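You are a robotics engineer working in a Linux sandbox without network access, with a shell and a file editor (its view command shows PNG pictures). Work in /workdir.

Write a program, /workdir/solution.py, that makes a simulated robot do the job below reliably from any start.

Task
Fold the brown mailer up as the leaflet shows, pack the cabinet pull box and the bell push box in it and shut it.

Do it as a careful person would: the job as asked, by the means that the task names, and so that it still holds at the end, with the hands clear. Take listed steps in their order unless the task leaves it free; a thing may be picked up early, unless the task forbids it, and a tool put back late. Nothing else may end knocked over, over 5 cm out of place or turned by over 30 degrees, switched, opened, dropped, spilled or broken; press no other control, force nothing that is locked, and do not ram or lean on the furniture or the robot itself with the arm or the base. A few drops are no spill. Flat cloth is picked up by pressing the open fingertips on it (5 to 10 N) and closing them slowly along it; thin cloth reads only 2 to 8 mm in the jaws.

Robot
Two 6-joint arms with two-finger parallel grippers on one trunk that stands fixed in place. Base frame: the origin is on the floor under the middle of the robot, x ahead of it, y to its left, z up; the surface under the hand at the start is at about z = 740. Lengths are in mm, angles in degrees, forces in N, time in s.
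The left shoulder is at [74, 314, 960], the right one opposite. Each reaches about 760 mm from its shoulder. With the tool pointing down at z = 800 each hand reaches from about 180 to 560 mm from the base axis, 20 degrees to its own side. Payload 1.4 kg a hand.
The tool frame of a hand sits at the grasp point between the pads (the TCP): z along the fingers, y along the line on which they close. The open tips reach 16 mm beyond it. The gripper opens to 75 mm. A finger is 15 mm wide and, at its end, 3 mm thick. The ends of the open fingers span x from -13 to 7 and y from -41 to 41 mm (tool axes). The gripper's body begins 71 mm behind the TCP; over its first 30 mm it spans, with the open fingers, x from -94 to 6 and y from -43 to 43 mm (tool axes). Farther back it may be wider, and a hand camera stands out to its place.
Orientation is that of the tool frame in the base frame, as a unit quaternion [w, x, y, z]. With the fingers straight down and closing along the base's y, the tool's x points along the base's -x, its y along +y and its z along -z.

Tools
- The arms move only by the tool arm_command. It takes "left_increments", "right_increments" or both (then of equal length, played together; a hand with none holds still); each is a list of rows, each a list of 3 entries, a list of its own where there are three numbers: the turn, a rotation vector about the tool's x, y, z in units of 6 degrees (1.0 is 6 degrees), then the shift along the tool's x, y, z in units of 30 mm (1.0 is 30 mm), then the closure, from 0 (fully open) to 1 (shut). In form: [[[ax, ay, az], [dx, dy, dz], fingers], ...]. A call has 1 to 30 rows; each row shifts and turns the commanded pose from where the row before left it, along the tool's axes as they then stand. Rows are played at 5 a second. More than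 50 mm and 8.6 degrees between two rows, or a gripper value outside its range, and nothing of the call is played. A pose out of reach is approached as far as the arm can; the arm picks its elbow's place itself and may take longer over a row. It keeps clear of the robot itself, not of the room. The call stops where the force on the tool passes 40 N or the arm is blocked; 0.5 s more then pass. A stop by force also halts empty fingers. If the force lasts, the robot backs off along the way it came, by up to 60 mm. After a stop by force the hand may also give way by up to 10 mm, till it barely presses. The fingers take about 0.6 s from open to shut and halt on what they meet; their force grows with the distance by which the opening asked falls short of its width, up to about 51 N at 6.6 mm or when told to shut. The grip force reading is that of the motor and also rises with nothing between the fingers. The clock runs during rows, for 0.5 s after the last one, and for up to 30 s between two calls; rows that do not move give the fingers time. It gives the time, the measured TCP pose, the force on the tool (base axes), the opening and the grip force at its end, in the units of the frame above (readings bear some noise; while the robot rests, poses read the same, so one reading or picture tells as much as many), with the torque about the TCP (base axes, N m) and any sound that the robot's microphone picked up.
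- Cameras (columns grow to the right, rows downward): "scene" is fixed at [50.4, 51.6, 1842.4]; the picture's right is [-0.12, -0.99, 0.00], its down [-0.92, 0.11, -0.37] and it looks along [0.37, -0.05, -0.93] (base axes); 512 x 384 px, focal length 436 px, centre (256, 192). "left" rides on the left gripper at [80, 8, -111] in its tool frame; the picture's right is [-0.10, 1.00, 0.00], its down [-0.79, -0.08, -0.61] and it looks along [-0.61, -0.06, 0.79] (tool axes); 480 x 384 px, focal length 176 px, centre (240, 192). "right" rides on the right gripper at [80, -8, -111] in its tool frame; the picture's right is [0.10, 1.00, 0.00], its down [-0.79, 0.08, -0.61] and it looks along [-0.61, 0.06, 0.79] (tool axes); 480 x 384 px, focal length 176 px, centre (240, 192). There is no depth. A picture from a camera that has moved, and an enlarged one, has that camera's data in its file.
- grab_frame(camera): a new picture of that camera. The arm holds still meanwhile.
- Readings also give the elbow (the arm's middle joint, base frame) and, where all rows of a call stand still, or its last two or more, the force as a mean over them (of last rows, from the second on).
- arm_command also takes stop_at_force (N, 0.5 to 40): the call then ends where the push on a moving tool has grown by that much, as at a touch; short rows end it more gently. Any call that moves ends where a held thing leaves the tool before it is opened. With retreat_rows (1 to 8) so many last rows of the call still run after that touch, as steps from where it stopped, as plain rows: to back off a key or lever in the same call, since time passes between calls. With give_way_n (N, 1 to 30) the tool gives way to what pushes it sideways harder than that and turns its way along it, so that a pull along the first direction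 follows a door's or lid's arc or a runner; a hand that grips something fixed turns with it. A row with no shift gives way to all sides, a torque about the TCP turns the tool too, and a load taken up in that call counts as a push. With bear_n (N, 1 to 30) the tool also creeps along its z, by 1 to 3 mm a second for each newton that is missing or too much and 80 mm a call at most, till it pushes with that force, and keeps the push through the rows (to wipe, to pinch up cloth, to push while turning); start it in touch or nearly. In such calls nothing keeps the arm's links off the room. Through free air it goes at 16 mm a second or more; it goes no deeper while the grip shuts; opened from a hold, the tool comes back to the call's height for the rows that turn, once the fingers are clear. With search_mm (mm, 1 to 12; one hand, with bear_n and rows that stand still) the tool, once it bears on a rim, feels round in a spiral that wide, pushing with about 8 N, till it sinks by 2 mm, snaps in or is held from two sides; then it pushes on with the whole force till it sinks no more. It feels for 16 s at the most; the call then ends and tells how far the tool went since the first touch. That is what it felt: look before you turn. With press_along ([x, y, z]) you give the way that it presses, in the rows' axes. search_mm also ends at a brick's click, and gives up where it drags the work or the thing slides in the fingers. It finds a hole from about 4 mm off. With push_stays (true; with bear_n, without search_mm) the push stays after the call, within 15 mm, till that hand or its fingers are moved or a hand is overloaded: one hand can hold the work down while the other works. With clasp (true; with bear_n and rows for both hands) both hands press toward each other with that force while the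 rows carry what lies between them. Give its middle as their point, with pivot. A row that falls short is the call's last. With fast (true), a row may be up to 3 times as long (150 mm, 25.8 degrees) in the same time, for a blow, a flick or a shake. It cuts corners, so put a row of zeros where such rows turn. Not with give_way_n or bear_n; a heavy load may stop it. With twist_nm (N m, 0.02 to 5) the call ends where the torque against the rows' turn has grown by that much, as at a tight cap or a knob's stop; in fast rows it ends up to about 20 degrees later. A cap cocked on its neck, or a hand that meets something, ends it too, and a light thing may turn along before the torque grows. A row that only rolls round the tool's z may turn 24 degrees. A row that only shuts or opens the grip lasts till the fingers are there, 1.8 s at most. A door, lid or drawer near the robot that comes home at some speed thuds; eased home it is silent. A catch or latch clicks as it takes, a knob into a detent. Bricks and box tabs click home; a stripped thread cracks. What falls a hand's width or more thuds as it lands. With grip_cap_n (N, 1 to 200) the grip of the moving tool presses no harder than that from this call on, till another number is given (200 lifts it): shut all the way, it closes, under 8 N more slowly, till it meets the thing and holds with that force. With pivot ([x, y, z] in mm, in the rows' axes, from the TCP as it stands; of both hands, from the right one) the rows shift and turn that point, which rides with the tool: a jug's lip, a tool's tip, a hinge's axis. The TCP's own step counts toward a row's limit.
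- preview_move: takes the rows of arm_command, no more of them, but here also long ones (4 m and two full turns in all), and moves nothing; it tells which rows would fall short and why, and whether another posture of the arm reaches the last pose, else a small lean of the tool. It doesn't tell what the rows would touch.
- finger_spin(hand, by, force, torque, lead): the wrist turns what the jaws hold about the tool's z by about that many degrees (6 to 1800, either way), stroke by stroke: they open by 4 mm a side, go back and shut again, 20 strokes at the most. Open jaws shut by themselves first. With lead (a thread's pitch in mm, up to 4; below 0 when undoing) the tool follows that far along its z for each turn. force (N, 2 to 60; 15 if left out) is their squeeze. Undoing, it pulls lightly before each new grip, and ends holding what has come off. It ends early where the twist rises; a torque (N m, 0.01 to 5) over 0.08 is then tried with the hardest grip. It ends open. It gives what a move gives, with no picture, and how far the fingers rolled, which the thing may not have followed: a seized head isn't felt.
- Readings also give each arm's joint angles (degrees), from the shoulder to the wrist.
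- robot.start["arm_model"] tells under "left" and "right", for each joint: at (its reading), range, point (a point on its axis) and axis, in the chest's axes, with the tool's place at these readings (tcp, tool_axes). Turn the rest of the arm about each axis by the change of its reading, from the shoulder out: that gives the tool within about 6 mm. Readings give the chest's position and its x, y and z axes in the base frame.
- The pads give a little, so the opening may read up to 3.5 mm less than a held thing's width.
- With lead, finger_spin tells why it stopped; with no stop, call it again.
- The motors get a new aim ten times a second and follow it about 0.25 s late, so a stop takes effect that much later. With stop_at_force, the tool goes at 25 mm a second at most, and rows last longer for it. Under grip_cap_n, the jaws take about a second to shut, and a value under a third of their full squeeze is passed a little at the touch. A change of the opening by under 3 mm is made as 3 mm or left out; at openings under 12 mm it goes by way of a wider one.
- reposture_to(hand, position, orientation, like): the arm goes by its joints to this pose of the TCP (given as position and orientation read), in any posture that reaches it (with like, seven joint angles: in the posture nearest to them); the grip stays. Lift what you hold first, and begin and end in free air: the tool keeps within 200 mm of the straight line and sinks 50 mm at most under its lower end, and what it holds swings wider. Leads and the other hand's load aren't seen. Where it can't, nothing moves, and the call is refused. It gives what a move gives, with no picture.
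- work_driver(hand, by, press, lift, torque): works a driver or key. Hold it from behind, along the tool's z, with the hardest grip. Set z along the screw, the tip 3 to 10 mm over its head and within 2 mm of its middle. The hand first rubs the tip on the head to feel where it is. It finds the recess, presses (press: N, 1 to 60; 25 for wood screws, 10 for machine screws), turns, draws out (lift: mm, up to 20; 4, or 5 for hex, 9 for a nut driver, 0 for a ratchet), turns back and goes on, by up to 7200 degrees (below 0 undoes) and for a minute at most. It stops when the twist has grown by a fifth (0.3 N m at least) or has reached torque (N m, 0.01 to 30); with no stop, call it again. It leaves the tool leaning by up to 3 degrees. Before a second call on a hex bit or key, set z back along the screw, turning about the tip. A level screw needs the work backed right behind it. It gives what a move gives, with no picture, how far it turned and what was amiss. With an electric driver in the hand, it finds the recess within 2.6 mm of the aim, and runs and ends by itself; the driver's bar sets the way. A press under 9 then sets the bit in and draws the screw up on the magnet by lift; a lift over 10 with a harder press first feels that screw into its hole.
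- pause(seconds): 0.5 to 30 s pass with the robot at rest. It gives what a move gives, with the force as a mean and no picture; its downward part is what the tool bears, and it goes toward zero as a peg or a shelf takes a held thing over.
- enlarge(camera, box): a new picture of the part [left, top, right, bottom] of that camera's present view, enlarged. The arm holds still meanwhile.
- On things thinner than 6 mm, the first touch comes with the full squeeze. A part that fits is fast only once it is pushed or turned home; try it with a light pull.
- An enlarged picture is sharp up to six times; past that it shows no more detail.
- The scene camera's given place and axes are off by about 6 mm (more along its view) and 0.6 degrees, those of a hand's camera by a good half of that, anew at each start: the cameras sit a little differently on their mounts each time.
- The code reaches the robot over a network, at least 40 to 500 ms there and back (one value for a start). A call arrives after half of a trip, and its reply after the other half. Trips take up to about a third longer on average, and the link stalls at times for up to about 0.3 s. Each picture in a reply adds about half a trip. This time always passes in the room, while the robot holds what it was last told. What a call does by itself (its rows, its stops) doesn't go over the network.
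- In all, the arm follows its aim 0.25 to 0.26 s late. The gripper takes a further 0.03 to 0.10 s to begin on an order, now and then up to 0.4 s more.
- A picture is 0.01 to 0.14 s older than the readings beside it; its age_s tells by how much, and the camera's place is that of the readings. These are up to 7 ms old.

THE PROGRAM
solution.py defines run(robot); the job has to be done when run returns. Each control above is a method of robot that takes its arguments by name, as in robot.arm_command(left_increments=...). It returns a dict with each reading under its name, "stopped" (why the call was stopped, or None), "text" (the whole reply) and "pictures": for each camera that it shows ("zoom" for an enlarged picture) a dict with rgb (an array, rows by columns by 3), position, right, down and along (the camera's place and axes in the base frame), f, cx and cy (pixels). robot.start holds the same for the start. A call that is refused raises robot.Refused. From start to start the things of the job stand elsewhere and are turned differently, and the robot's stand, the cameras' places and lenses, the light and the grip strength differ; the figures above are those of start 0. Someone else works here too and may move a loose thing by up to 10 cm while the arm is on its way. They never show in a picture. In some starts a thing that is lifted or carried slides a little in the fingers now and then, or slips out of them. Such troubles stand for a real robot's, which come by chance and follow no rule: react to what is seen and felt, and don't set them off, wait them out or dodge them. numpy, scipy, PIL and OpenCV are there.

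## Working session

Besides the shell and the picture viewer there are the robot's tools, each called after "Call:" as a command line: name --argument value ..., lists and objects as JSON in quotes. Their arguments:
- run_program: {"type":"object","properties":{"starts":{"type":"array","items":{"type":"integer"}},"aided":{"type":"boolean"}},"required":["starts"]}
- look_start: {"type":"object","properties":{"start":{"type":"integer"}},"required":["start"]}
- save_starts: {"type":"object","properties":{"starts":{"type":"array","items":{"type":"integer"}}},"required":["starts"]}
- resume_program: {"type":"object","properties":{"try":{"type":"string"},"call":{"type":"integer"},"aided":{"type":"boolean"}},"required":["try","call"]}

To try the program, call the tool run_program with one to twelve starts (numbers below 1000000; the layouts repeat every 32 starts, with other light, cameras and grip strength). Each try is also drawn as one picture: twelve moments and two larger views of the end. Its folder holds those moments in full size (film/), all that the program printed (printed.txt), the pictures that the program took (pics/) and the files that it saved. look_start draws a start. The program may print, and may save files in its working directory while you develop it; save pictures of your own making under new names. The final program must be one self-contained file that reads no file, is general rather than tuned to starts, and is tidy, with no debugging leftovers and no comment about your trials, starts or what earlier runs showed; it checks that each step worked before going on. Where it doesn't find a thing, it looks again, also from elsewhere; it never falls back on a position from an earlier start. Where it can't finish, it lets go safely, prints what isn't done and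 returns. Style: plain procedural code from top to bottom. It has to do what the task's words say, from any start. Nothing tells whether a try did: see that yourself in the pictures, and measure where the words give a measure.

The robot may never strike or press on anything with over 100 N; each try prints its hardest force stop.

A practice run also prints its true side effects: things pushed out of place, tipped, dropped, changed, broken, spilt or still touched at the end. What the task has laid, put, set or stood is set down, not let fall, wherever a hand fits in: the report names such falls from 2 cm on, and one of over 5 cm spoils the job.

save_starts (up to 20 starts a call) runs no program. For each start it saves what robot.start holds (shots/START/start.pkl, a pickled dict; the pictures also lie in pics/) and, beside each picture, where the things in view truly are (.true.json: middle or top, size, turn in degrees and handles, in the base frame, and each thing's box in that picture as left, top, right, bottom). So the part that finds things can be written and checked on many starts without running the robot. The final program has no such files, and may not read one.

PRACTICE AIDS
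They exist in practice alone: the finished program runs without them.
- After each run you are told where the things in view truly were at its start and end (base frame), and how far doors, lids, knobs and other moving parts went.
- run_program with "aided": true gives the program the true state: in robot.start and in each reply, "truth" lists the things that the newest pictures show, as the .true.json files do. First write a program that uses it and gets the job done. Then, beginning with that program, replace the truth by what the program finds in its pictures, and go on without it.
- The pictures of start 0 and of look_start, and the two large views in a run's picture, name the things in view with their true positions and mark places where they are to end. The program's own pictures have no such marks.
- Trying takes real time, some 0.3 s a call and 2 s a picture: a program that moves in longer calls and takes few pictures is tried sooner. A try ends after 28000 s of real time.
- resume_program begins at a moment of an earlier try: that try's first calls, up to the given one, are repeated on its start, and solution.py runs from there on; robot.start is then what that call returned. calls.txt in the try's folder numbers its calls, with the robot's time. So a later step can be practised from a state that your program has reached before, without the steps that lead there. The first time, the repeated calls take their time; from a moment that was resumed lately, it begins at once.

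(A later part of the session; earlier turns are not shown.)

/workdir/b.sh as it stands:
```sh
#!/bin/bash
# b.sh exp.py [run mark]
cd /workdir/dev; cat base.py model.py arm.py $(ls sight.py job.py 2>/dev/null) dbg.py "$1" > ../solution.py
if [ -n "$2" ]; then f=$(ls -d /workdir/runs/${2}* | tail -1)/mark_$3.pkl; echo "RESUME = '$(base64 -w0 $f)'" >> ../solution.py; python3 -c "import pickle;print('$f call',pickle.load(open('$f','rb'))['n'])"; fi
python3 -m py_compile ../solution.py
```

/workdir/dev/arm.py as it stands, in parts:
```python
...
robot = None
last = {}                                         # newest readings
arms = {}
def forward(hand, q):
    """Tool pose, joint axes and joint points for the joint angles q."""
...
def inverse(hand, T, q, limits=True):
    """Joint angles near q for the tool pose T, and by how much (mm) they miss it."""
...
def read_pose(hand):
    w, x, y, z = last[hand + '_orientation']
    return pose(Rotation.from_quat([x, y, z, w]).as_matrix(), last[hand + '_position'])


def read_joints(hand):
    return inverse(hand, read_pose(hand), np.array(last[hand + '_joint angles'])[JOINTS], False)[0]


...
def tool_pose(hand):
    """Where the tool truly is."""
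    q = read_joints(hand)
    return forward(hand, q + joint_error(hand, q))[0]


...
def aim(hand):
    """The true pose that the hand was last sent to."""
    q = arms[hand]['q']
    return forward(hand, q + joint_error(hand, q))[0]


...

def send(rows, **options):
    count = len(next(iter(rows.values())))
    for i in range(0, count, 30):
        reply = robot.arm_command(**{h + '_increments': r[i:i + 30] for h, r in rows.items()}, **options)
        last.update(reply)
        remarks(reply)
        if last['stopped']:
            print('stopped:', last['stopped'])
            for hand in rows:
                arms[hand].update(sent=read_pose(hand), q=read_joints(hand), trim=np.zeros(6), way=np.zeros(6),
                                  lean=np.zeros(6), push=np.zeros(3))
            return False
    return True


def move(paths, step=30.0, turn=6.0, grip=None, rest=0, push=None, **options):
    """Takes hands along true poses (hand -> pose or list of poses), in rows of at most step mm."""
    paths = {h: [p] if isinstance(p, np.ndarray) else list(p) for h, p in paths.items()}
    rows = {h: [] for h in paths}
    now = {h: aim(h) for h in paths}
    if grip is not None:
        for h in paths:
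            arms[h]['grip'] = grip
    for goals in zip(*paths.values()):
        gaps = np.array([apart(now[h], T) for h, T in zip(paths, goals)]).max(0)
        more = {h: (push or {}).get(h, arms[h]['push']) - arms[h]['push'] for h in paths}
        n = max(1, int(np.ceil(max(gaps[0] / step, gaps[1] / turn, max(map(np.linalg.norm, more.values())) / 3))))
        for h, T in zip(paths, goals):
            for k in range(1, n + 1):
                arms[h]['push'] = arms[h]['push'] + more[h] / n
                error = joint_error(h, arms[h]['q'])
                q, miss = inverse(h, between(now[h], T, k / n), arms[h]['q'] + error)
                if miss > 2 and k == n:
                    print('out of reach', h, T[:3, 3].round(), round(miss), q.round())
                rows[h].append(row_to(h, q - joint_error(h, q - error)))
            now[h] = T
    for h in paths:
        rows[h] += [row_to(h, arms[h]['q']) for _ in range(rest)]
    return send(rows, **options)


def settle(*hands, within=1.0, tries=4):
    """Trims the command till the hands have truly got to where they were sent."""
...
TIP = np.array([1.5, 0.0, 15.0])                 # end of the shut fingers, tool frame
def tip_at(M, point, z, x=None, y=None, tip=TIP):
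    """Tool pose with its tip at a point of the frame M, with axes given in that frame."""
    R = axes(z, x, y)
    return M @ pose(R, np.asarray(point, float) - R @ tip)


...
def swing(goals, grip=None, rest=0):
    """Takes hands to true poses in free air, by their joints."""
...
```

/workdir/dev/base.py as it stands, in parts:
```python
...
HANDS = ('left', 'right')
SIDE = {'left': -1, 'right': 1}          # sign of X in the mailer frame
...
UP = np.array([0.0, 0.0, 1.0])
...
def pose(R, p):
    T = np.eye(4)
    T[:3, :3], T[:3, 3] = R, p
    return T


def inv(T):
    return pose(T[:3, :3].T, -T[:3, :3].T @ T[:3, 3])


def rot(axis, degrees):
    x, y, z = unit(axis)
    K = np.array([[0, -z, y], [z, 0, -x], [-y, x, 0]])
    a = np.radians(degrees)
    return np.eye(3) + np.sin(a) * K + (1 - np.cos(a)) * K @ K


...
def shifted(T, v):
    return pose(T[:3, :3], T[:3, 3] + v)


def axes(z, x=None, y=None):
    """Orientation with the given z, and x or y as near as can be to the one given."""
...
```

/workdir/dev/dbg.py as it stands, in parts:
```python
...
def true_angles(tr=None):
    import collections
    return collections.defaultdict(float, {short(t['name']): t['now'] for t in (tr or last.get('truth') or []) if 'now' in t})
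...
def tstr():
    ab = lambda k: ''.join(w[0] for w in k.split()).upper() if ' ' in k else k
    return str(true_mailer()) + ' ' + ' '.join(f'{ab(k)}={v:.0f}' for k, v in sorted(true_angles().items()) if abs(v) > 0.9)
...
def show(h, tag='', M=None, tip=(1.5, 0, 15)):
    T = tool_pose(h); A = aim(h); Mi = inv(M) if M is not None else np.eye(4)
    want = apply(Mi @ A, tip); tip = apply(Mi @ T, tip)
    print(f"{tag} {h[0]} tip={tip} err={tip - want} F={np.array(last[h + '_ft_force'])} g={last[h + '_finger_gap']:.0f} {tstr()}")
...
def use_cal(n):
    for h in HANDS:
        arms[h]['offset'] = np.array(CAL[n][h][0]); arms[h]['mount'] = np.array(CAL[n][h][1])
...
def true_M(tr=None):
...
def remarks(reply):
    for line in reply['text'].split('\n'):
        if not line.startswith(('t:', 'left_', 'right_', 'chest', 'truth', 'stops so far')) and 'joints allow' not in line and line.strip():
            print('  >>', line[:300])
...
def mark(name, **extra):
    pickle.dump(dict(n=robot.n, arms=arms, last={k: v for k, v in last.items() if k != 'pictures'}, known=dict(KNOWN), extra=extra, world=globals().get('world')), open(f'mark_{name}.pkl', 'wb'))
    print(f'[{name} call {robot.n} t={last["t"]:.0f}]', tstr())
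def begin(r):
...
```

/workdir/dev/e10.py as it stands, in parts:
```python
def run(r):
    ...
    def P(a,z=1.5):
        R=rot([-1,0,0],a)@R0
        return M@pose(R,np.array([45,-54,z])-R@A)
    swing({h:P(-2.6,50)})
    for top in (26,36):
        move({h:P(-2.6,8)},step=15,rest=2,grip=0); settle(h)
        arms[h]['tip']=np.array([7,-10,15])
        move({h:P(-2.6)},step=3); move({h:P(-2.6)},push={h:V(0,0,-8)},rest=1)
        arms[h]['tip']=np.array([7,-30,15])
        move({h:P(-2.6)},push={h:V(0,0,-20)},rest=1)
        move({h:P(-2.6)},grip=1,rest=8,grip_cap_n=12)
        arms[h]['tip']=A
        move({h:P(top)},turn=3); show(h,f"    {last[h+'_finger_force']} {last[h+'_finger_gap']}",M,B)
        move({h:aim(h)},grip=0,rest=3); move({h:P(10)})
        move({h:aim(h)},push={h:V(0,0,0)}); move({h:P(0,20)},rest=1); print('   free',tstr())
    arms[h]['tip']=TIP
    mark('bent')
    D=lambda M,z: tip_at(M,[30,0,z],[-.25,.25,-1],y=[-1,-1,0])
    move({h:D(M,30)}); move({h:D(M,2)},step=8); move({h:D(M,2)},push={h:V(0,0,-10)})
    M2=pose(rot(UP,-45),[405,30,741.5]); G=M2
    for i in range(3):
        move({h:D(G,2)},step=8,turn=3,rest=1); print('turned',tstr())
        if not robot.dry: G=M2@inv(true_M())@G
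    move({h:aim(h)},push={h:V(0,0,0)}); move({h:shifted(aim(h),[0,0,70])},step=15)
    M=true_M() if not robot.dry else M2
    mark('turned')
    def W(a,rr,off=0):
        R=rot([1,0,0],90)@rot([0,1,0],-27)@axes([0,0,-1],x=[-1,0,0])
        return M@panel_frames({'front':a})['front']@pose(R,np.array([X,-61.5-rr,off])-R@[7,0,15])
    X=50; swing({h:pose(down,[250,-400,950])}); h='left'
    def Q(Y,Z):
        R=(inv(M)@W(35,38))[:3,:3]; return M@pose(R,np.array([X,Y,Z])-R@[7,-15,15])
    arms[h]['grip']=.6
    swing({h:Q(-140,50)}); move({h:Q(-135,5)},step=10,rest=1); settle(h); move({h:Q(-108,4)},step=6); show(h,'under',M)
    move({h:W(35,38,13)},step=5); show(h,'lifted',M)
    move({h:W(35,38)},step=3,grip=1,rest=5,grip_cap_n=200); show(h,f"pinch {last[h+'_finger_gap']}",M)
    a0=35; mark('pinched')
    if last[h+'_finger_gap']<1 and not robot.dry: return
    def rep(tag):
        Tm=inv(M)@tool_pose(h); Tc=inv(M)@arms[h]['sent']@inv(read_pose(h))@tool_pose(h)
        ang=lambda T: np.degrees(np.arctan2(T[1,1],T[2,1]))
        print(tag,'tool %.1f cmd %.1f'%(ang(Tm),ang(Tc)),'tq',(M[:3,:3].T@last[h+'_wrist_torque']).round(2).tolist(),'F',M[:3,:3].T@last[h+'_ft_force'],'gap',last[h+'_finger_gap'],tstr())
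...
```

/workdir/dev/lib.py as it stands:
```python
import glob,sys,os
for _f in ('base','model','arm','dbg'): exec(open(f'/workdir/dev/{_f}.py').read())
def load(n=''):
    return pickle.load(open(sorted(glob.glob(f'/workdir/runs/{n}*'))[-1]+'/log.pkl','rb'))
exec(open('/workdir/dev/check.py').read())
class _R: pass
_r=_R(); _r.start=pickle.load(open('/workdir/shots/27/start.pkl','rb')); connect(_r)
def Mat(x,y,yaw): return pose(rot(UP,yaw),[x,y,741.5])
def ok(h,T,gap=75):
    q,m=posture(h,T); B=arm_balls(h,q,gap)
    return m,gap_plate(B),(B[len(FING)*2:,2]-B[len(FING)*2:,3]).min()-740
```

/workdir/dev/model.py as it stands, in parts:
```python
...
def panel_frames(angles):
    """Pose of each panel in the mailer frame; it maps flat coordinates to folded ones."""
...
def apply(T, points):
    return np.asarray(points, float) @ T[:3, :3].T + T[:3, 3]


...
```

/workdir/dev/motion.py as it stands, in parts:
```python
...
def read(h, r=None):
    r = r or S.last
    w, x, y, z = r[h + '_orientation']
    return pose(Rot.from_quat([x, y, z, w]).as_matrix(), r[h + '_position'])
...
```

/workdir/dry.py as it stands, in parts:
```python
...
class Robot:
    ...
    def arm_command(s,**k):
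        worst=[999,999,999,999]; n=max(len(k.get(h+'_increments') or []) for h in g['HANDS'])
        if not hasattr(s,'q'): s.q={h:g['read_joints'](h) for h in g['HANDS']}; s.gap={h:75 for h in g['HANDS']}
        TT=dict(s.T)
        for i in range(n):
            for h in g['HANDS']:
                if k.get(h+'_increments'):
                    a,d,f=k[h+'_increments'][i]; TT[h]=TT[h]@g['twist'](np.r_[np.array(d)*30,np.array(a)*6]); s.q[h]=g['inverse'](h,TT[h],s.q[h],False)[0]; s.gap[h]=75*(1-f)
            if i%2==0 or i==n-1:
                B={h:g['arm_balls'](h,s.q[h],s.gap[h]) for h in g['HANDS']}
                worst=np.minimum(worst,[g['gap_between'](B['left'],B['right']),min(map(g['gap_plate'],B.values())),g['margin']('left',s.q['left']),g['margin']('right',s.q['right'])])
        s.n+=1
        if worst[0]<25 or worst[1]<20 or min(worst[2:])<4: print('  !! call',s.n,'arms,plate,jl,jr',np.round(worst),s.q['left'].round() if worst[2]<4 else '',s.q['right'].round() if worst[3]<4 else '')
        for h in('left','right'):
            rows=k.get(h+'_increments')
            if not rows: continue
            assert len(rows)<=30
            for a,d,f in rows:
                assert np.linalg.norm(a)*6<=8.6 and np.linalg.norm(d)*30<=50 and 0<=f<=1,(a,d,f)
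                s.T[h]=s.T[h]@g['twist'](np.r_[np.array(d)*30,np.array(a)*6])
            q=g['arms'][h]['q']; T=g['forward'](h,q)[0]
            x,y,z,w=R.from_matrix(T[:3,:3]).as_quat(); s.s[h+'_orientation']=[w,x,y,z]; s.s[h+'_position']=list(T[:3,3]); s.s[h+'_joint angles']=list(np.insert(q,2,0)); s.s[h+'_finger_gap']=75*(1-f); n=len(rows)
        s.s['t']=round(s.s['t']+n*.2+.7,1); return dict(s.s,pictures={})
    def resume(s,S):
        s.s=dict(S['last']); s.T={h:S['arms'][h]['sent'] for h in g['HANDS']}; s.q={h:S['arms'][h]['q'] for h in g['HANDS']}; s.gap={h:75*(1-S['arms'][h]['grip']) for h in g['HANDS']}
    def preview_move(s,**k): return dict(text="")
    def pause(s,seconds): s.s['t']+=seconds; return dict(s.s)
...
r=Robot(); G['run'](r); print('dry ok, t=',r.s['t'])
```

```bash
cd /workdir && cat > dev/e11.py <<'E'
def run(r):
    begin(r); use_cal(27)
    down=axes([0,0,-1],x=[-1,0,0]); h='right'
    def rest(tag,rep):
        print(tag,'|',' / '.join(l for l in rep['text'].split('\n') if not l.startswith(('left_','right_','chest','truth')))[:420], '| keys',[k for k in rep if not k.startswith(('left_','right_','chest'))])
    def lag(tag):
        q=read_joints(h); qs=inverse(h,arms[h]['sent'],q)[0]; print(tag,'sent-read',(qs-q).round(2).tolist())
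    swing({k:pose(down,[300,-SIDE[k]*300,900]) for k in HANDS},rest=2); lag('swing')
    rest('preview0',robot.preview_move(right_increments=[[[0,0,0],[0,0,0],0]]))
    rest('preview1',robot.preview_move(right_increments=[[[0,0,0],[9,0,2],0]]))
    move({h:pose(down,[150,-100,800])}); rest('into body',last); lag('body')
    move({h:pose(down,[330,-100,850])},rest=2); rest('back',last); lag('back')
    T=forward(h,arms[h]['q'])[0]; x,y,z,w=Rotation.from_matrix(T[:3,:3]).as_quat(); t=last['t']
    last.update(robot.reposture_to(hand=h,position=T[:3,3].tolist(),orientation=[w,x,y,z])); rest('reposture',last); print(last['t']-t); arms[h]['sent']=T; lag('rep')
    move({h:pose(down,[330,-300,900])},rest=2); lag('after');move({h:pose(down,[330,-100,850])},rest=2); lag('after')
    T=read_pose(h); x,y,z,w=Rotation.from_matrix(T[:3,:3]).as_quat(); t=last['t']
    last.update(robot.reposture_to(hand=h,position=T[:3,3].tolist(),orientation=[w,x,y,z])); rest('reposture',last); print(last['t']-t); arms[h]['sent']=T; lag('rep')
    move({h:pose(down,[330,-300,900])},rest=2); lag('after');move({h:pose(down,[330,-100,850])},rest=2); lag('after')
E
./b.sh e11.py
```

```text
(no output)
```

Call:
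run_program --starts '[27]' --aided true

```text
start 27: the program ran to its end; ended at 19 s after 11 calls; force stops 0; side effects: none; picture: runs/022_start27/film.png
truly, at the start (base frame, mm): brown mailer middle [400.0, 18.0, 741.0], turned -85.0 degrees; cabinet pull box middle [483.0, 303.0, 750.0], turned 154.0 degrees; brown mailer inside top [404.0, 18.0, 743.0], turned -85.0 degrees; bell push box middle [556.0, -218.0, 750.0], turned -144.0 degrees; brown mailer left inner wall middle [384.0, 223.0, 741.0], turned to 0.0 degrees (shut 90.0, open 0.0); brown mailer right inner wall middle [417.0, -186.0, 741.0], turned to 0.0 degrees (shut 90.0, open 0.0); brown mailer left wall top middle [387.0, 186.0, 741.0], turned to 0.0 degrees (shut 90.0, open 0.0); brown mailer right wall top middle [414.0, -150.0, 741.0], turned to 0.0 degrees (shut 90.0, open 0.0); leaflet middle [755.0, -404.0, 873.0], turned -91.0 degrees; brown mailer left outer wall middle [390.0, 150.0, 741.0], turned to 0.0 degrees (shut 90.0, open 0.0); brown mailer right front ear middle [317.0, -112.0, 741.0], turned to -0.0 degrees (shut 90.0, open 0.0)
truly, at the end (base frame, mm): brown mailer middle [400.0, 18.0, 741.0], turned -85.0 degrees; cabinet pull box middle [483.0, 303.0, 750.0], turned 154.0 degrees; brown mailer inside top [404.0, 18.0, 743.0], turned -85.0 degrees; bell push box middle [556.0, -218.0, 750.0], turned -144.0 degrees; brown mailer right front ear middle [317.0, -112.0, 741.0], turned to -0.0 degrees (shut 90.0, open 0.0); brown mailer right outer wall middle [411.0, -113.0, 741.0], turned to 0.0 degrees (shut 90.0, open 0.0); brown mailer right wall top middle [414.0, -150.0, 741.0], turned to 0.0 degrees (shut 90.0, open 0.0);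 brown mailer front wall middle [306.0, 10.0, 741.0], turned to 0.0 degrees (shut 90.0, open 0.0); brown mailer right inner wall middle [417.0, -186.0, 741.0], turned to 0.0 degrees (shut 90.0, open 0.0); brown mailer left inner wall middle [384.0, 223.0, 741.0], turned to 0.0 degrees (shut 90.0, open 0.0); brown mailer right back ear middle [504.0, -96.0, 741.0], turned to 0.0 degrees (shut 90.0, open 0.0); brown mailer left wall top middle [387.0, 186.0, 741.0], turned to 0.0 degrees (shut 90.0, open 0.0); brown mailer left front ear middle [297.0, 133.0, 741.0], turned to -0.0 degrees (shut 90.0, open 0.0); brown mailer back wall middle [495.0, 26.0, 741.0], turned to -0.0 degrees (shut 90.0, open 0.0); brown mailer left outer wall middle [390.0, 150.0, 741.0], turned to 0.0 degrees (shut 90.0, open 0.0); brown mailer left back ear middle [484.0, 148.0, 741.0], turned to 0.0 degrees (shut 90.0, open 0.0)
truly, parts that move: brown mailer left inner wall turns from 90 (shut) to 0 (open) degrees: 0 at the start, 0 to 0 on the way, 0 at the end; brown mailer right inner wall turns from 90 (shut) to 0 (open) degrees: 0 at the start, 0 to 0 on the way, 0 at the end; brown mailer left wall top turns from 90 (shut) to 0 (open) degrees: 0 at the start, 0 to 0 on the way, 0 at the end; brown mailer right wall top turns from 90 (shut) to 0 (open) degrees: 0 at the start, 0 to 0 on the way, 0 at the end; brown mailer left outer wall turns from 90 (shut) to 0 (open) degrees: 0 at the start, 0 to 0 on the way, 0 at the end; brown mailer right front ear turns from 90 (shut) to 0 (open) degrees: -0 at the start, -0 to -0 on the way, -0 at the end; brown mailer left front ear turns from 90 (shut) to 0 (open) degrees: -0 at the start, -0 to -0 on the way, -0 at the end; brown mailer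 right outer wall turns from 90 (shut) to 0 (open) degrees: 0 at the start, 0 to 0 on the way, 0 at the end
swing sent-read [0.56, -0.89, 0.63, -0.79, -0.66, 0.74]
preview0 | every row is in reach | keys ['stopped', 'text', 'every row is in reach', 'truth', 'pictures']
preview1 | right hand would fall short: row 1 (row 1: the arm would meet the robot's body; short by 193.0 mm and 0.0 degrees; no clear posture reaches the last pose from here) | keys ['stopped', 'text', 'right hand would fall short', 'truth', 'pictures']
  >> right hand out of reach, approached as far as the arm can: row 8 (row 8: the arm would meet the robot's body; short by 21.0 mm and 0.0 degrees)
into body | t: 5.2 / right hand out of reach, approached as far as the arm can: row 8 (row 8: the arm would meet the robot's body; short by 21.0 mm and 0.0 degrees) / right joints allow a turn about the tool's z of: [0.0, 0.0] | keys ['stopped', 'text', 't', 'truth', 'pictures', 'arm_model', "left joints allow a turn about the tool's z of", "right joints allow a turn about the tool's z of", 'right hand out of reach, approached as far as the arm can']
body sent-read [11.89, 6.61, -1.83, -5.91, 0.17, 12.78]
back | t: 7.6 / right joints allow a turn about the tool's z of: [100.0, -140.0] | keys ['stopped', 'text', 't', 'truth', 'pictures', 'arm_model', "left joints allow a turn about the tool's z of", "right joints allow a turn about the tool's z of", 'right hand out of reach, approached as far as the arm can']
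back sent-read [7.26, 0.82, 2.09, -3.7, -0.25, 6.97]
reposture | t: 8.5 | keys ['stopped', 'text', 't', 'truth', 'pictures', 'arm_model', "left joints allow a turn about the tool's z of", "right joints allow a turn about the tool's z of", 'right hand out of reach, approached as far as the arm can']
0.9000000000000004
rep sent-read [0.39, -0.1, 1.03, -1.52, 0.34, 1.88]
after sent-read [-0.35, -1.58, -0.61, 0.55, -0.65, -0.88]
after sent-read [0.11, 1.08, -0.92, -0.2, -0.15, 0.29]
reposture | t: 14.1 | keys ['stopped', 'text', 't', 'truth', 'pictures', 'arm_model', "left joints allow a turn about the tool's z of", "right joints allow a turn about the tool's z of", 'right hand out of reach, approached as far as the arm can']
0.7999999999999989
rep sent-read [0.08, 0.03, -0.02, -0.01, -0.0, -0.03]
after sent-read [-0.04, -1.26, -1.0, 0.38, -0.67, -0.58]
after sent-read [0.03, 0.8, -1.1, 0.04, -0.03, 0.32]
```

```bash
cd /workdir && python3 - <<'E'
s=open('dev/arm.py').read()
a=s.index('def send('); b=s.index('def move(')
s=s[:a]+'''def send(rows, **options):
    """Plays the rows; false where the robot stopped or could not follow them."""
    count = len(next(iter(rows.values())))
    for i in range(0, count, 30):
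        reply = robot.arm_command(**{h + '_increments': r[i:i + 30] for h, r in rows.items()}, **options)
        last.update(reply)
        remarks(reply)
        if reply['stopped'] or 'out of reach' in reply['text']:
            for hand in rows:
                relax(hand)
            return False
    return True


def relax(hand):
    """Makes the place where the hand is its commanded one."""
    T = read_pose(hand)
    arms[hand].update(sent=T, q=read_joints(hand), trim=np.zeros(6), way=np.zeros(6), lean=np.zeros(6), push=np.zeros(3))
    try:
        last.update(robot.reposture_to(hand=hand, position=last[hand + '_position'], orientation=last[hand + '_orientation']))
    except robot.Refused as why:
        print('  >> relax', why)


'''+s[b:]
open('dev/arm.py','w').write(s)
s=open('dry.py').read()
s=s.replace("    def preview_move","    def reposture_to(s,**k): return dict(s.s)\n    def preview_move").replace("return dict(s.s,pictures={})","return dict(s.s,pictures={},stopped=None,text='')")
open('dry.py','w').write(s)
s=open('dev/e10.py').read()
a=s.index("    mark('bent')"); b=s.index("    def W(")
s=s[:a]+"""    mark('bent')
    M=true_M(); M2=pose(rot(UP,-45),[405,30,741.5]); arms['left']['grip']=arms['right']['grip']=1
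    D=lambda M,z: {k:pose(axes([.15,SIDE[k]*.25,-1],x=[-1,0,0]),[0,0,0]) for k in HANDS}
    def D(M,z):
        out={}
        for k in HANDS:
            R=axes([.2,SIDE[k]*.25,-1],x=[-1,0,0]); out[k]=pose(R,apply(M,[SIDE[k]*85,-SIDE[k]*15,z])-R@TIP)
        return out
    move({h:shifted(aim(h),[0,0,40])}); swing(D(M,40)); move(D(M,2),step=10); move(D(M,2),push={k:-8*UP for k in HANDS})
    G=M2
    for i in range(2):
        move(D(G,2),step=8,rest=1); print('turned',tstr())
        if not robot.dry: G=M2@inv(true_M())@G
    move({k:aim(k) for k in HANDS},push={k:0*UP for k in HANDS}); move({k:shifted(aim(k),[0,0,70]) for k in HANDS},step=15)
    M=true_M() if not robot.dry else M2
    mark('turned')
    if true_angles()['front']<8 and not robot.dry: return
"""+s[b:]
s=s.replace("arms[h]['tip']=np.array([7,-30,15])","arms[h]['tip']=np.array([7,-20,15])").replace("-2.6","-3.5")
open('dev/e10.py','w').write(s)
E
./b.sh e10.py && python3 dry.py 27 | grep -v 'tip=\|tool' | cut -c1-100 | grep -v free | head -20
```

```text
[bent call 23 t=42] 400,18,741,-85,0 
turned 400,18,741,-85,0 
turned 400,18,741,-85,0 
[turned call 31 t=57] 400,18,741,-85,0 
  !! call 32 arms,plate,jl,jr [94.  5. 26. 16.]  
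  !! call 33 arms,plate,jl,jr [102.   4.  26.  16.]  
  !! call 34 arms,plate,jl,jr [118.  15.  27.  16.]  
[pinched call 37 t=73] 400,18,741,-85,0 
dry ok, t= 150.9
```

```bash
cd /workdir && sed -i 's/\[405,30,741.5\]/[425,10,741.5]/' dev/e10.py && ./b.sh e10.py && python3 dry.py 27 | grep '!!\|reach'
```

```text
(no output)
```

Call:
run_program --starts '[27]' --aided true

```text
start 27: the program ran to its end; ended at 90 s after 44 calls; force stops 0; side effects: none; picture: runs/023_start27/film.png
truly, at the start (base frame, mm): brown mailer middle [400.0, 18.0, 741.0], turned -85.0 degrees; cabinet pull box middle [483.0, 303.0, 750.0], turned 154.0 degrees; brown mailer inside top [404.0, 18.0, 743.0], turned -85.0 degrees; bell push box middle [556.0, -218.0, 750.0], turned -144.0 degrees; brown mailer left inner wall middle [384.0, 223.0, 741.0], turned to 0.0 degrees (shut 90.0, open 0.0); brown mailer right inner wall middle [417.0, -186.0, 741.0], turned to 0.0 degrees (shut 90.0, open 0.0); brown mailer left wall top middle [387.0, 186.0, 741.0], turned to 0.0 degrees (shut 90.0, open 0.0); brown mailer right wall top middle [414.0, -150.0, 741.0], turned to 0.0 degrees (shut 90.0, open 0.0); leaflet middle [755.0, -404.0, 873.0], turned -91.0 degrees; brown mailer left outer wall middle [390.0, 150.0, 741.0], turned to 0.0 degrees (shut 90.0, open 0.0); brown mailer right front ear middle [317.0, -112.0, 741.0], turned to -0.0 degrees (shut 90.0, open 0.0)
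truly, at the end (base frame, mm): brown mailer middle [435.0, 16.0, 742.0], turned -62.0 degrees; cabinet pull box middle [483.0, 303.0, 750.0], turned 154.0 degrees; brown mailer inside top [438.0, 18.0, 743.0], turned -62.0 degrees; bell push box middle [561.0, -222.0, 750.0], turned -149.0 degrees; brown mailer front wall middle [352.0, -28.0, 749.0], turned to 12.8 degrees (shut 90.0, open 0.0); brown mailer right front ear middle [410.0, -135.0, 749.0], turned to -0.0 degrees (shut 90.0, open 0.0); brown mailer right outer wall middle [496.0, -101.0, 742.0], turned to -0.0 degrees (shut 90.0, open 0.0); brown mailer right wall top middle [513.0, -133.0, 742.0], turned to 0.0 degrees (shut 90.0, open 0.0); brown mailer left front ear middle [295.0, 81.0, 749.0], turned to 0.0 degrees (shut 90.0, open 0.0); brown mailer right inner wall middle [530.0, -165.0, 742.0], turned to 0.0 degrees (shut 90.0, open 0.0); brown mailer back wall middle [519.0, 61.0, 742.0], turned to -0.0 degrees (shut 90.0, open 0.0); brown mailer right back ear middle [575.0, -49.0, 742.0], turned to 0.1 degrees (shut 90.0, open 0.0); brown mailer left outer wall middle [373.0, 133.0, 742.0], turned to 0.0 degrees (shut 90.0, open 0.0); brown mailer left wall top middle [356.0, 166.0, 742.0], turned to 0.0 degrees (shut 90.0, open 0.0); brown mailer left back ear middle [461.0, 168.0, 742.0], turned to 0.0 degrees (shut 90.0, open 0.0); brown mailer left inner wall middle [339.0, 198.0, 742.0], turned to -0.0 degrees (shut 90.0, open 0.0)
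truly, parts that move: brown mailer left inner wall turns from 90 (shut) to 0 (open) degrees: 0 at the start, 0 to 0 on the way, -0 at the end; brown mailer right inner wall turns from 90 (shut) to 0 (open) degrees: 0 at the start, 0 to 0 on the way, 0 at the end; brown mailer left wall top turns from 90 (shut) to 0 (open) degrees: 0 at the start, 0 to 0 on the way, 0 at the end; brown mailer right wall top turns from 90 (shut) to 0 (open) degrees: 0 at the start, 0 to 0 on the way, 0 at the end; brown mailer left outer wall turns from 90 (shut) to 0 (open) degrees: 0 at the start, 0 to 0 on the way, 0 at the end; brown mailer right front ear turns from 90 (shut) to 0 (open) degrees: -0 at the start, -0 to -0 on the way, -0 at the end; brown mailer left front ear turns from 90 (shut) to 0 (open) degrees: -0 at the start, -0 to -0 on the way, 0 at the end; brown mailer right outer wall turns from 90 (shut) to 0 (open) degrees: 0 at the start, 0 to 0 on the way, -0 at the end
    0.0 54.0 r tip=[  46.3 -118.3   28.4] err=[ 1.3  4.  -6.4] F=[-3.1 -0.7 18.8] g=54 401,18,742,-85,0 front=3
   free 401,18,742,-85,0 front=3
    12.3 63.0 r tip=[  45.7 -115.1   42.3] err=[ 0.7  0.4 -3.9] F=[-6.  -0.3 20.6] g=63 402,18,741,-85,0 front=41
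   free 402,18,742,-85,0 front=12
[bent call 27 t=55] 402,18,742,-85,0 front=12
turned 409,15,741,-80,0 front=12
turned 426,9,741,-64,0 front=13
[turned call 35 t=71] 435,16,742,-62,0 front=13
  >> left hand out of reach, approached as far as the arm can: row 3 (row 3: the arm would meet the robot's body; short by 5.0 mm and 0.0 degrees)
  >> left hand out of reach, approached as far as the arm can: row 1 (row 1: the arm would meet the robot's body; short by 3.0 mm and 0.0 degrees)
under l tip=[  57.  -129.8   43.5] err=[ 0.8 -0.6  0.4] F=[0.4 0.  0.4] g=30 435,16,742,-62,0 front=13
lifted l tip=[ 52.9 -86.6  34. ] err=[-2.   0.6  0.2] F=[ 0.  -1.3  3.5] g=30 435,16,742,-62,0 front=13
pinch 0.0 l tip=[ 56.7 -94.1  24. ] err=[1.8 0.6 0.8] F=[0.1 4.4 3.4] g=0 435,16,742,-62,0 front=13
[pinched call 44 t=90] 435,16,742,-62,0 front=13
```

```bash
cd /workdir && python3 - <<'E'
exec(open('/workdir/dev/lib.py').read())
M=Mat(435,16,-62)
for cam in (1,-1):
  for b in (0,15,30,45):
        out=[];pl=[]
        for a in (35,45,70,90,110,125):
            R=rot([1,0,0],90)@rot([0,1,0],b)@axes([0,0,-1],x=[cam,0,0])
            T=M@panel_frames({'front':a})['front']@pose(R,np.array([70,-100,0])-R@TIP); o=ok('right',T,3); out.append(min(o[0],o[2]+10)); pl.append(o[1])
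        print(cam,b,np.round(out),np.round(pl))
for cam in (1,-1):
  for b in (0,-15,-30):
        out=[]
        for a in (0,20,40):
            R=rot([-1,0,0],a)@rot([0,1,0],b)@axes([0,0,-1],x=[cam,0,0])
            out.append(ok('left',M@pose(R,np.array([-60,-55,1.5])-R@[0,-38*cam,15]))[0])
        print('L',cam,b,np.round(out))
E
```

```text
1 0 [ 21.  28.  40.  39.  -4. -30.] [ -5.  40. 132. 132.  62.  32.]
1 15 [ 15.  24.  33.  32.  -2. -29.] [  4.  50. 138. 153.  67.  34.]
1 30 [ 19.  25.  25.  25.  -2. -28.] [ 25.  68. 149. 151.  68.  34.]
1 45 [ 14.  13.  14.  16.  -6. -28.] [ 63. 101. 164. 125.  63.  32.]
-1 0 [ 17.  25.  30.  30.  -1. -27.] [ 21.  64. 130. 152.  69.  34.]
-1 15 [ 23.  30.  37.  36.   1. -25.] [ 52.  83. 144. 129.  68.  33.]
-1 30 [ 20.  34.  45.  37.   0. -25.] [ 84.  98. 157. 118.  63.  29.]
-1 45 [  1.  10.  33.  30.  -3. -27.] [105. 119. 121.  87.  53.  23.]
L 1 0 [-44. -33. -19.]
L 1 -15 [-42. -35. -24.]
L 1 -30 [-41. -40. -34.]
L -1 0 [46. 32. 10.]
L -1 -15 [64. 55. 35.]
L -1 -30 [46. 56. 40.]
```

```bash
cd /workdir && cat > dev/e12.py <<'E'
def run(r):
    S=begin(r); M=true_M(); V=lambda *v: M[:3,:3]@v; h='right'; X=70
    down=axes([0,0,-1],x=[-1,0,0])
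    def W(a,rr,off=0):
        R=rot([1,0,0],90)@rot([0,1,0],28)@axes([0,0,-1],x=[-1,0,0])
        return M@panel_frames({'front':a})['front']@pose(R,np.array([X,-61.5-rr,off])-R@[-4,0,15])
    def Q(Y,Z):
        R=(inv(M)@W(35,42))[:3,:3]; return M@pose(R,np.array([X,Y,Z])-R@[-4,-15,15])
    L=lambda z: tip_at(M,[-70,-30,z],[0.5,0,-1],x=[-.5,-1,0])
    arms[h]['grip']=.6
    swing({h:Q(-140,50),'left':L(40)}); move({'left':L(2)},step=10); move({'left':L(2)},push={'left':-18*UP})
    move({h:Q(-135,5)},step=10,rest=1); settle(h); move({h:Q(-112,4)},step=6); show(h,'under',M)
    move({h:W(35,42,13)},step=5); show(h,'lifted',M)
    move({h:W(35,42)},step=3,grip=1,rest=5,grip_cap_n=200); show(h,f"pinch {last[h+'_finger_gap']}",M)
    move({'left':L(2)},push={'left':0*UP}); move({'left':L(80)}); swing({'left':pose(down,[250,400,950])})
    a0=35; mark('pinched')
    if last[h+'_finger_gap']<1 and not robot.dry: return
    def rep(tag):
        Tm=inv(M)@tool_pose(h); Tc=inv(M)@arms[h]['sent']@inv(read_pose(h))@tool_pose(h)
        ang=lambda T: np.degrees(np.arctan2(T[1,1],T[2,1]))
        tq=M[:3,:3].T@last[h+'_wrist_torque']; F=M[:3,:3].T@last[h+'_ft_force']
        print(tag,'tool %.1f cmd %.1f tq %.2f'%(ang(Tm),ang(Tc),tq[0]),'F',F[1:],'gap',last[h+'_finger_gap'],tstr())
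    move({h:W(35,42)},push={h:V(0,0,-6)})
    for a in (45,60,45,35,60,75,90,75,60,45,35,90,90.1,60,45,35,90,104,90,75,60,45):
        move({h:[W(b,42) for b in np.linspace(a0,a,2+int(abs(a-a0)/8))[1:]]},turn=4,rest=2); rep(a); a0=a
        if a==90.1: last.update(robot.pause(seconds=25)); rep('held')
    move({h:aim(h)},push={h:V(0,0,0)}); move({h:aim(h)},grip=.5,rest=3); move({h:W(a0,100)},step=10); print('free',tstr())
E
./b.sh e12.py 023 turned && python3 dry.py 27 | grep '!!\|reach\|dry\|Error'
```

```text
/workdir/runs/023_start27/mark_turned.pkl call 35
dry ok, t= 169.8
```

Call:
resume_program --try "023_start27" --call 35 --aided true

```text
start 27: the program ran to its end; ended at 171 s after 41 calls; force stops 0; side effects: none; picture: runs/024_start27/film.png
truly, at the start (base frame, mm): brown mailer middle [400.0, 18.0, 741.0], turned -85.0 degrees; cabinet pull box middle [483.0, 303.0, 750.0], turned 154.0 degrees; brown mailer inside top [404.0, 18.0, 743.0], turned -85.0 degrees; bell push box middle [556.0, -218.0, 750.0], turned -144.0 degrees; brown mailer left inner wall middle [384.0, 223.0, 741.0], turned to 0.0 degrees (shut 90.0, open 0.0); brown mailer right inner wall middle [417.0, -186.0, 741.0], turned to 0.0 degrees (shut 90.0, open 0.0); brown mailer left wall top middle [387.0, 186.0, 741.0], turned to 0.0 degrees (shut 90.0, open 0.0); brown mailer right wall top middle [414.0, -150.0, 741.0], turned to 0.0 degrees (shut 90.0, open 0.0); leaflet middle [755.0, -404.0, 873.0], turned -91.0 degrees; brown mailer left outer wall middle [390.0, 150.0, 741.0], turned to 0.0 degrees (shut 90.0, open 0.0); brown mailer right front ear middle [317.0, -112.0, 741.0], turned to -0.0 degrees (shut 90.0, open 0.0)
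truly, at the end (base frame, mm): brown mailer middle [432.0, 16.0, 742.0], turned -63.0 degrees; cabinet pull box middle [483.0, 303.0, 750.0], turned 154.0 degrees; brown mailer inside top [436.0, 17.0, 743.0], turned -63.0 degrees; bell push box middle [561.0, -222.0, 750.0], turned -149.0 degrees; brown mailer right front ear middle [412.0, -132.0, 764.0], turned to -0.3 degrees (shut 90.0, open 0.0); brown mailer front wall middle [356.0, -23.0, 765.0], turned to 45.5 degrees (shut 90.0, open 0.0); brown mailer right outer wall middle [492.0, -102.0, 742.0], turned to 0.4 degrees (shut 90.0, open 0.0); brown mailer right wall top middle [508.0, -135.0, 742.0], turned to 0.0 degrees (shut 90.0, open 0.0); brown mailer right inner wall middle [524.0, -168.0, 742.0], turned to 0.0 degrees (shut 90.0, open 0.0); brown mailer left front ear middle [302.0, 87.0, 764.0], turned to -0.0 degrees (shut 90.0, open 0.0); brown mailer right back ear middle [571.0, -52.0, 742.0], turned to 0.5 degrees (shut 90.0, open 0.0); brown mailer back wall middle [517.0, 58.0, 742.0], turned to -0.0 degrees (shut 90.0, open 0.0); brown mailer left outer wall middle [372.0, 133.0, 742.0], turned to 0.1 degrees (shut 90.0, open 0.0); brown mailer left wall top middle [356.0, 166.0, 742.0], turned to -0.1 degrees (shut 90.0, open 0.0); brown mailer left inner wall middle [339.0, 199.0, 742.0], turned to -0.0 degrees (shut 90.0, open 0.0); brown mailer left back ear middle [460.0, 167.0, 742.0], turned to 0.1 degrees (shut 90.0, open 0.0)
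truly, parts that move: brown mailer left inner wall turns from 90 (shut) to 0 (open) degrees: 0 at the start, 0 to 0 on the way, -0 at the end; brown mailer right inner wall turns from 90 (shut) to 0 (open) degrees: 0 at the start, 0 to 0 on the way, 0 at the end; brown mailer left wall top turns from 90 (shut) to 0 (open) degrees: 0 at the start, -0.1 to 0 on the way, -0.1 at the end; brown mailer right wall top turns from 90 (shut) to 0 (open) degrees: 0 at the start, 0 to 0 on the way, 0 at the end; brown mailer left outer wall turns from 90 (shut) to 0 (open) degrees: 0 at the start, 0 to 0.1 on the way, 0.1 at the end; brown mailer right front ear turns from 90 (shut) to 0 (open) degrees: -0 at the start, -0.6 to -0 on the way, -0.3 at the end; brown mailer left front ear turns from 90 (shut) to 0 (open) degrees: -0 at the start, -0 to -0 on the way, -0 at the end; brown mailer right outer wall turns from 90 (shut) to 0 (open) degrees: 0 at the start, 0 to 0.6 on the way, 0.4 at the end
under r tip=[  66.3 -109.3   22.8] err=[ 1.1 -3.8  5. ] F=[-8.5 -5.5 12.9] g=30 431,14,741,-63,0 front=19
lifted r tip=[ 65.1 -99.3  24.4] err=[ -0.   -8.7 -11.8] F=[-2.7 -2.7 -3.8] g=30 431,14,741,-63,0 front=25
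pinch 2.2 r tip=[  65.7 -100.8   22.9] err=[ 0.5 -2.8 -2.7] F=[ 1.3 -0.3  3.2] g=2 431,14,741,-63,0 front=35
[pinched call 49 t=96] 431,14,742,-63,0 front=34
45 tool 45.5 cmd 51.2 tq 0.43 F [-0.2  0.3] gap 2.2 432,14,741,-63,0 front=44
60 tool 60.5 cmd 65.8 tq 0.41 F [-1.3  1.2] gap 2.2 433,15,741,-63,0 front=59
45 tool 46.3 cmd 53.3 tq 0.20 F [-0.9  9.5] gap 2.2 428,14,742,-63,0 front=45
35 tool 35.9 cmd 43.8 tq 0.25 F [-1.1  9.3] gap 2.2 428,14,742,-63,0 front=35
60 tool 60.7 cmd 65.9 tq 0.39 F [-1.   1.1] gap 2.2 431,14,741,-63,0 front=60
75 tool 75.5 cmd 81.3 tq 0.37 F [-4.6  3.4] gap 2.2 436,16,741,-63,0 front=74
90 tool 90.2 cmd 94.5 tq 0.27 F [-5.5  3.9] gap 2.2 436,16,741,-63,0 front=89
75 tool 76.5 cmd 78.8 tq 0.08 F [4.  2.4] gap 2.2 432,15,741,-64,0 front=76
60 tool 61.7 cmd 65.2 tq 0.13 F [2.  1.8] gap 2.2 432,15,742,-64,0 front=61
45 tool 46.3 cmd 53.3 tq 0.13 F [-1.9 10.2] gap 2.2 430,15,742,-63,0 front=45
35 tool 35.7 cmd 43.8 tq 0.20 F [-0.1  8.5] gap 2.2 430,15,742,-63,0 front=34
90 tool 90.7 cmd 94.5 tq 0.29 F [-5.3  5. ] gap 2.2 433,15,741,-63,0 front=90
90.1 tool 90.7 cmd 94.6 tq 0.26 F [-5.7  4.9] gap 2.2 433,15,741,-63,0 front=90
held tool 91.0 cmd 94.6 tq 0.20 F [-4.7  5.1] gap 2.2 433,15,741,-63,0 front=90
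60 tool 61.7 cmd 65.2 tq 0.09 F [2.6 3.8] gap 2.2 431,14,742,-63,0 front=61
45 tool 46.1 cmd 53.3 tq 0.14 F [-2.5 11. ] gap 2.2 430,15,742,-63,0 front=45
35 tool 35.5 cmd 43.8 tq 0.19 F [-1.7  9.7] gap 2.2 429,15,742,-62,0 front=34
90 tool 90.3 cmd 94.5 tq 0.28 F [-6.4  5.3] gap 2.2 436,16,741,-63,0 front=90
104 tool 103.7 cmd 106.9 tq 0.20 F [-7.5  6.1] gap 2.2 436,16,741,-63,0 front=103
90 tool 91.2 cmd 92.1 tq -0.01 F [5.5 5.3] gap 2.2 433,16,741,-64,0 front=91
75 tool 76.6 cmd 78.8 tq 0.05 F [3.2 4.4] gap 2.2 433,16,742,-64,0 front=76
60 tool 61.5 cmd 65.2 tq 0.07 F [2.8 5.2] gap 2.2 432,16,742,-63,0 front=61
45 tool 46.3 cmd 53.3 tq 0.11 F [-1.9  9.3] gap 2.5 431,15,742,-63,0 front=45
free 432,16,742,-63,0 front=46
```

```bash
cd /workdir
cat > dev/e13.py <<'E'
def run(r):
    S=begin(r); M=true_M(); V=lambda *v: M[:3,:3]@v; h='right'; X=70
    def W(a,rr=42,off=0):
        R=rot([1,0,0],90)@rot([0,1,0],28)@axes([0,0,-1],x=[-1,0,0])
        return M@panel_frames({'front':a})['front']@pose(R,np.array([X,-61.5-rr,off])-R@[-4,0,15])
    turn=lambda a,b,**k: move({h:[W(c) for c in np.linspace(a,b,2+int(abs(b-a)/8))[1:]]},turn=5,**k)
    a=35
    for top,hold in ((70,0),(90,0),(90,0),(90,28),(104,0),(104,28)):
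        move({h:W(a)},push={h:V(0,0,-6)}); turn(a,top,rest=2); s=tstr()
        if hold: last.update(robot.pause(seconds=hold))
        turn(top,top-20); move({h:aim(h)},push={h:V(0,0,0)}); move({h:aim(h)},grip=0,rest=3); turn(top-20,max(35,top-45),rest=2); s+=' -> '+tstr()
        last.update(robot.pause(seconds=8)); print(top,hold,s,' -> ',tstr())
        M=true_M(); a=max(35,true_angles()['front']); move({h:W(a)},rest=1); settle(h); move({h:W(a)},grip=1,rest=5)
    mark('set')
    move({h:aim(h)},grip=0,rest=3)
    L=lambda z: tip_at(M,[-70,20,z],[0.6,0,-1],x=[-.5,-1,0])
    swing({'left':L(60)}); move({'left':L(2)},step=10); move({'left':L(2)},push={'left':-24*UP})
    R=(inv(M)@W(75))[:3,:3]; FT=[-4,-37.5,15]
    P=lambda a: M@pose(R,np.array([X,-61.5-55*np.cos(np.radians(a)),55*np.sin(np.radians(a))])-R@FT)
    for top in (130,160,185):
        move({h:[P(b) for b in np.arange(a,top+1,10)]},step=10,rest=2); s=tstr(); show(h,'',M,FT)
        move({h:[P(b) for b in np.arange(top,49,-10)]},step=15,rest=2); print(top,s,' -> ',tstr()); M=true_M()
E
./b.sh e13.py 024 pinched && python3 dry.py 27 | grep '!!\|reach\|dry\|Error'
```

```text
/workdir/runs/024_start27/mark_pinched.pkl call 49
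dry ok, t= 325.1
```

Call:
resume_program --try "024_start27" --call 49 --aided true

```text
start 27: the program ran to its end; ended at 344 s after 86 calls; force stops 2, the hardest at 44 N; side effects: return mailer is still touched; picture: runs/025_start27/film.png
truly, at the start (base frame, mm): brown mailer middle [400.0, 18.0, 741.0], turned -85.0 degrees; cabinet pull box middle [483.0, 303.0, 750.0], turned 154.0 degrees; brown mailer inside top [404.0, 18.0, 743.0], turned -85.0 degrees; bell push box middle [556.0, -218.0, 750.0], turned -144.0 degrees; brown mailer left inner wall middle [384.0, 223.0, 741.0], turned to 0.0 degrees (shut 90.0, open 0.0); brown mailer right inner wall middle [417.0, -186.0, 741.0], turned to 0.0 degrees (shut 90.0, open 0.0); brown mailer left wall top middle [387.0, 186.0, 741.0], turned to 0.0 degrees (shut 90.0, open 0.0); brown mailer right wall top middle [414.0, -150.0, 741.0], turned to 0.0 degrees (shut 90.0, open 0.0); leaflet middle [755.0, -404.0, 873.0], turned -91.0 degrees; brown mailer left outer wall middle [390.0, 150.0, 741.0], turned to 0.0 degrees (shut 90.0, open 0.0); brown mailer right front ear middle [317.0, -112.0, 741.0], turned to -0.0 degrees (shut 90.0, open 0.0)
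truly, at the end (base frame, mm): brown mailer middle [488.0, 40.0, 741.0], turned -62.0 degrees; cabinet pull box middle [483.0, 303.0, 750.0], turned 154.0 degrees; brown mailer inside top [491.0, 42.0, 743.0], turned -62.0 degrees; bell push box middle [562.0, -224.0, 750.0], turned -152.0 degrees; brown mailer right front ear middle [483.0, -101.0, 773.0], turned to -5.9 degrees (shut 90.0, open 0.0); brown mailer left outer wall middle [425.0, 156.0, 742.0], turned to 0.0 degrees (shut 90.0, open 0.0); brown mailer front wall middle [428.0, 8.0, 774.0], turned to 79.6 degrees (shut 90.0, open 0.0); brown mailer left back ear middle [513.0, 192.0, 742.0], turned to 0.2 degrees (shut 90.0, open 0.0); brown mailer left wall top middle [408.0, 189.0, 742.0], turned to -0.0 degrees (shut 90.0, open 0.0); brown mailer left front ear middle [368.0, 115.0, 773.0], turned to -5.9 degrees (shut 90.0, open 0.0); brown mailer back wall middle [572.0, 84.0, 741.0], turned to 0.0 degrees (shut 90.0, open 0.0); brown mailer right outer wall middle [550.0, -77.0, 742.0], turned to 0.1 degrees (shut 90.0, open 0.0); brown mailer right wall top middle [567.0, -109.0, 742.0], turned to 0.0 degrees (shut 90.0, open 0.0); brown mailer left inner wall middle [391.0, 221.0, 742.0], turned to -0.0 degrees (shut 90.0, open 0.0); brown mailer right inner wall middle [584.0, -141.0, 742.0], turned to 0.0 degrees (shut 90.0, open 0.0); brown mailer left lid wing middle [602.0, 227.0, 742.0], turned to 0.2 degrees (shut 90.0, open 0.0)
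truly, parts that move: brown mailer left inner wall turns from 90 (shut) to 0 (open) degrees: 0 at the start, 0 to 0 on the way, -0 at the end; brown mailer right inner wall turns from 90 (shut) to 0 (open) degrees: 0 at the start, 0 to 0 on the way, 0 at the end; brown mailer left wall top turns from 90 (shut) to 0 (open) degrees: 0 at the start, 0 to 0 on the way, -0 at the end; brown mailer right wall top turns from 90 (shut) to 0 (open) degrees: 0 at the start, 0 to 0 on the way, 0 at the end; brown mailer left outer wall turns from 90 (shut) to 0 (open) degrees: 0 at the start, 0 to 0.2 on the way, 0 at the end; brown mailer right front ear turns from 90 (shut) to 0 (open) degrees: -0 at the start, -17.2 to -0 on the way, -5.9 at the end; brown mailer right back ear turns from 90 (shut) to 0 (open) degrees: 0.1 at the start, 0.1 to 0.7 on the way, 0.7 at the end; brown mailer front wall turns from 90 (shut) to 0 (open) degrees: 12.8 at the start, 12.7 to 143.1 on the way, 79.6 at the end
  >> stopped in row 6 (right hand): the force on the tool passed its limit at 44 N (the readings are from after the stop); the commanded pose is now the measured one
70 0 430,13,741,-64,0 front=69 -> 430,13,742,-64,0 front=33  ->  430,13,742,-64,0 front=33
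90 0 431,16,741,-63,0 front=89 -> 437,21,742,-63,0 front=44  ->  437,21,742,-63,0 front=44
90 0 447,24,742,-63,0 front=86 -> 451,26,742,-63,0 front=46  ->  451,26,742,-63,0 front=46
  >> stopped in row 2 (right hand): the force on the tool passed its limit at 40 N (the readings are from after the stop); the commanded pose is now the measured one
90 28 461,28,741,-63,0 front=87 -> 462,29,742,-63,0 front=49  ->  462,29,742,-63,0 front=49
104 0 473,33,741,-63,0 front=100 -> 477,35,742,-63,0 front=53  ->  477,35,742,-63,0 front=53
out of reach right [469. -52. 797.] 43 [18. 84. 18. 88. 65. 80.]
104 28 499,42,742,-63,0 front=96 -> 486,41,741,-62,0 front=54  ->  486,41,741,-62,0 front=54
[set call 125 t=314] 487,41,742,-62,0 front=54
 r tip=[ 74.6 -40.1  51.2] err=[ 4.6 -9.5  5.7] F=[-12.1  -5.3   3.2] g=75 487,40,741,-62,0 front=110
130 487,40,741,-62,0 front=110  ->  487,40,741,-62,0 front=59
 r tip=[ 71.7 -19.1  40.7] err=[ 1.7 -7.1 16.7] F=[-11.9  -5.2   5.3] g=75 487,40,741,-62,0 front=136 LFE=-2 RFE=-2
160 487,40,741,-62,0 front=136 LFE=-2 RFE=-2  ->  487,40,741,-62,0 front=72 LFE=-1 RFE=-1
 r tip=[ 73.  -13.   34.9] err=[ 3.  -6.3 38.9] F=[-7.  -5.7 11.7] g=75 488,40,741,-62,0 front=143 LFE=-17 RFE=-17
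185 488,40,741,-62,0 front=143 LFE=-17 RFE=-17  ->  488,40,741,-62,0 front=80 LFE=-6 RFE=-6
```

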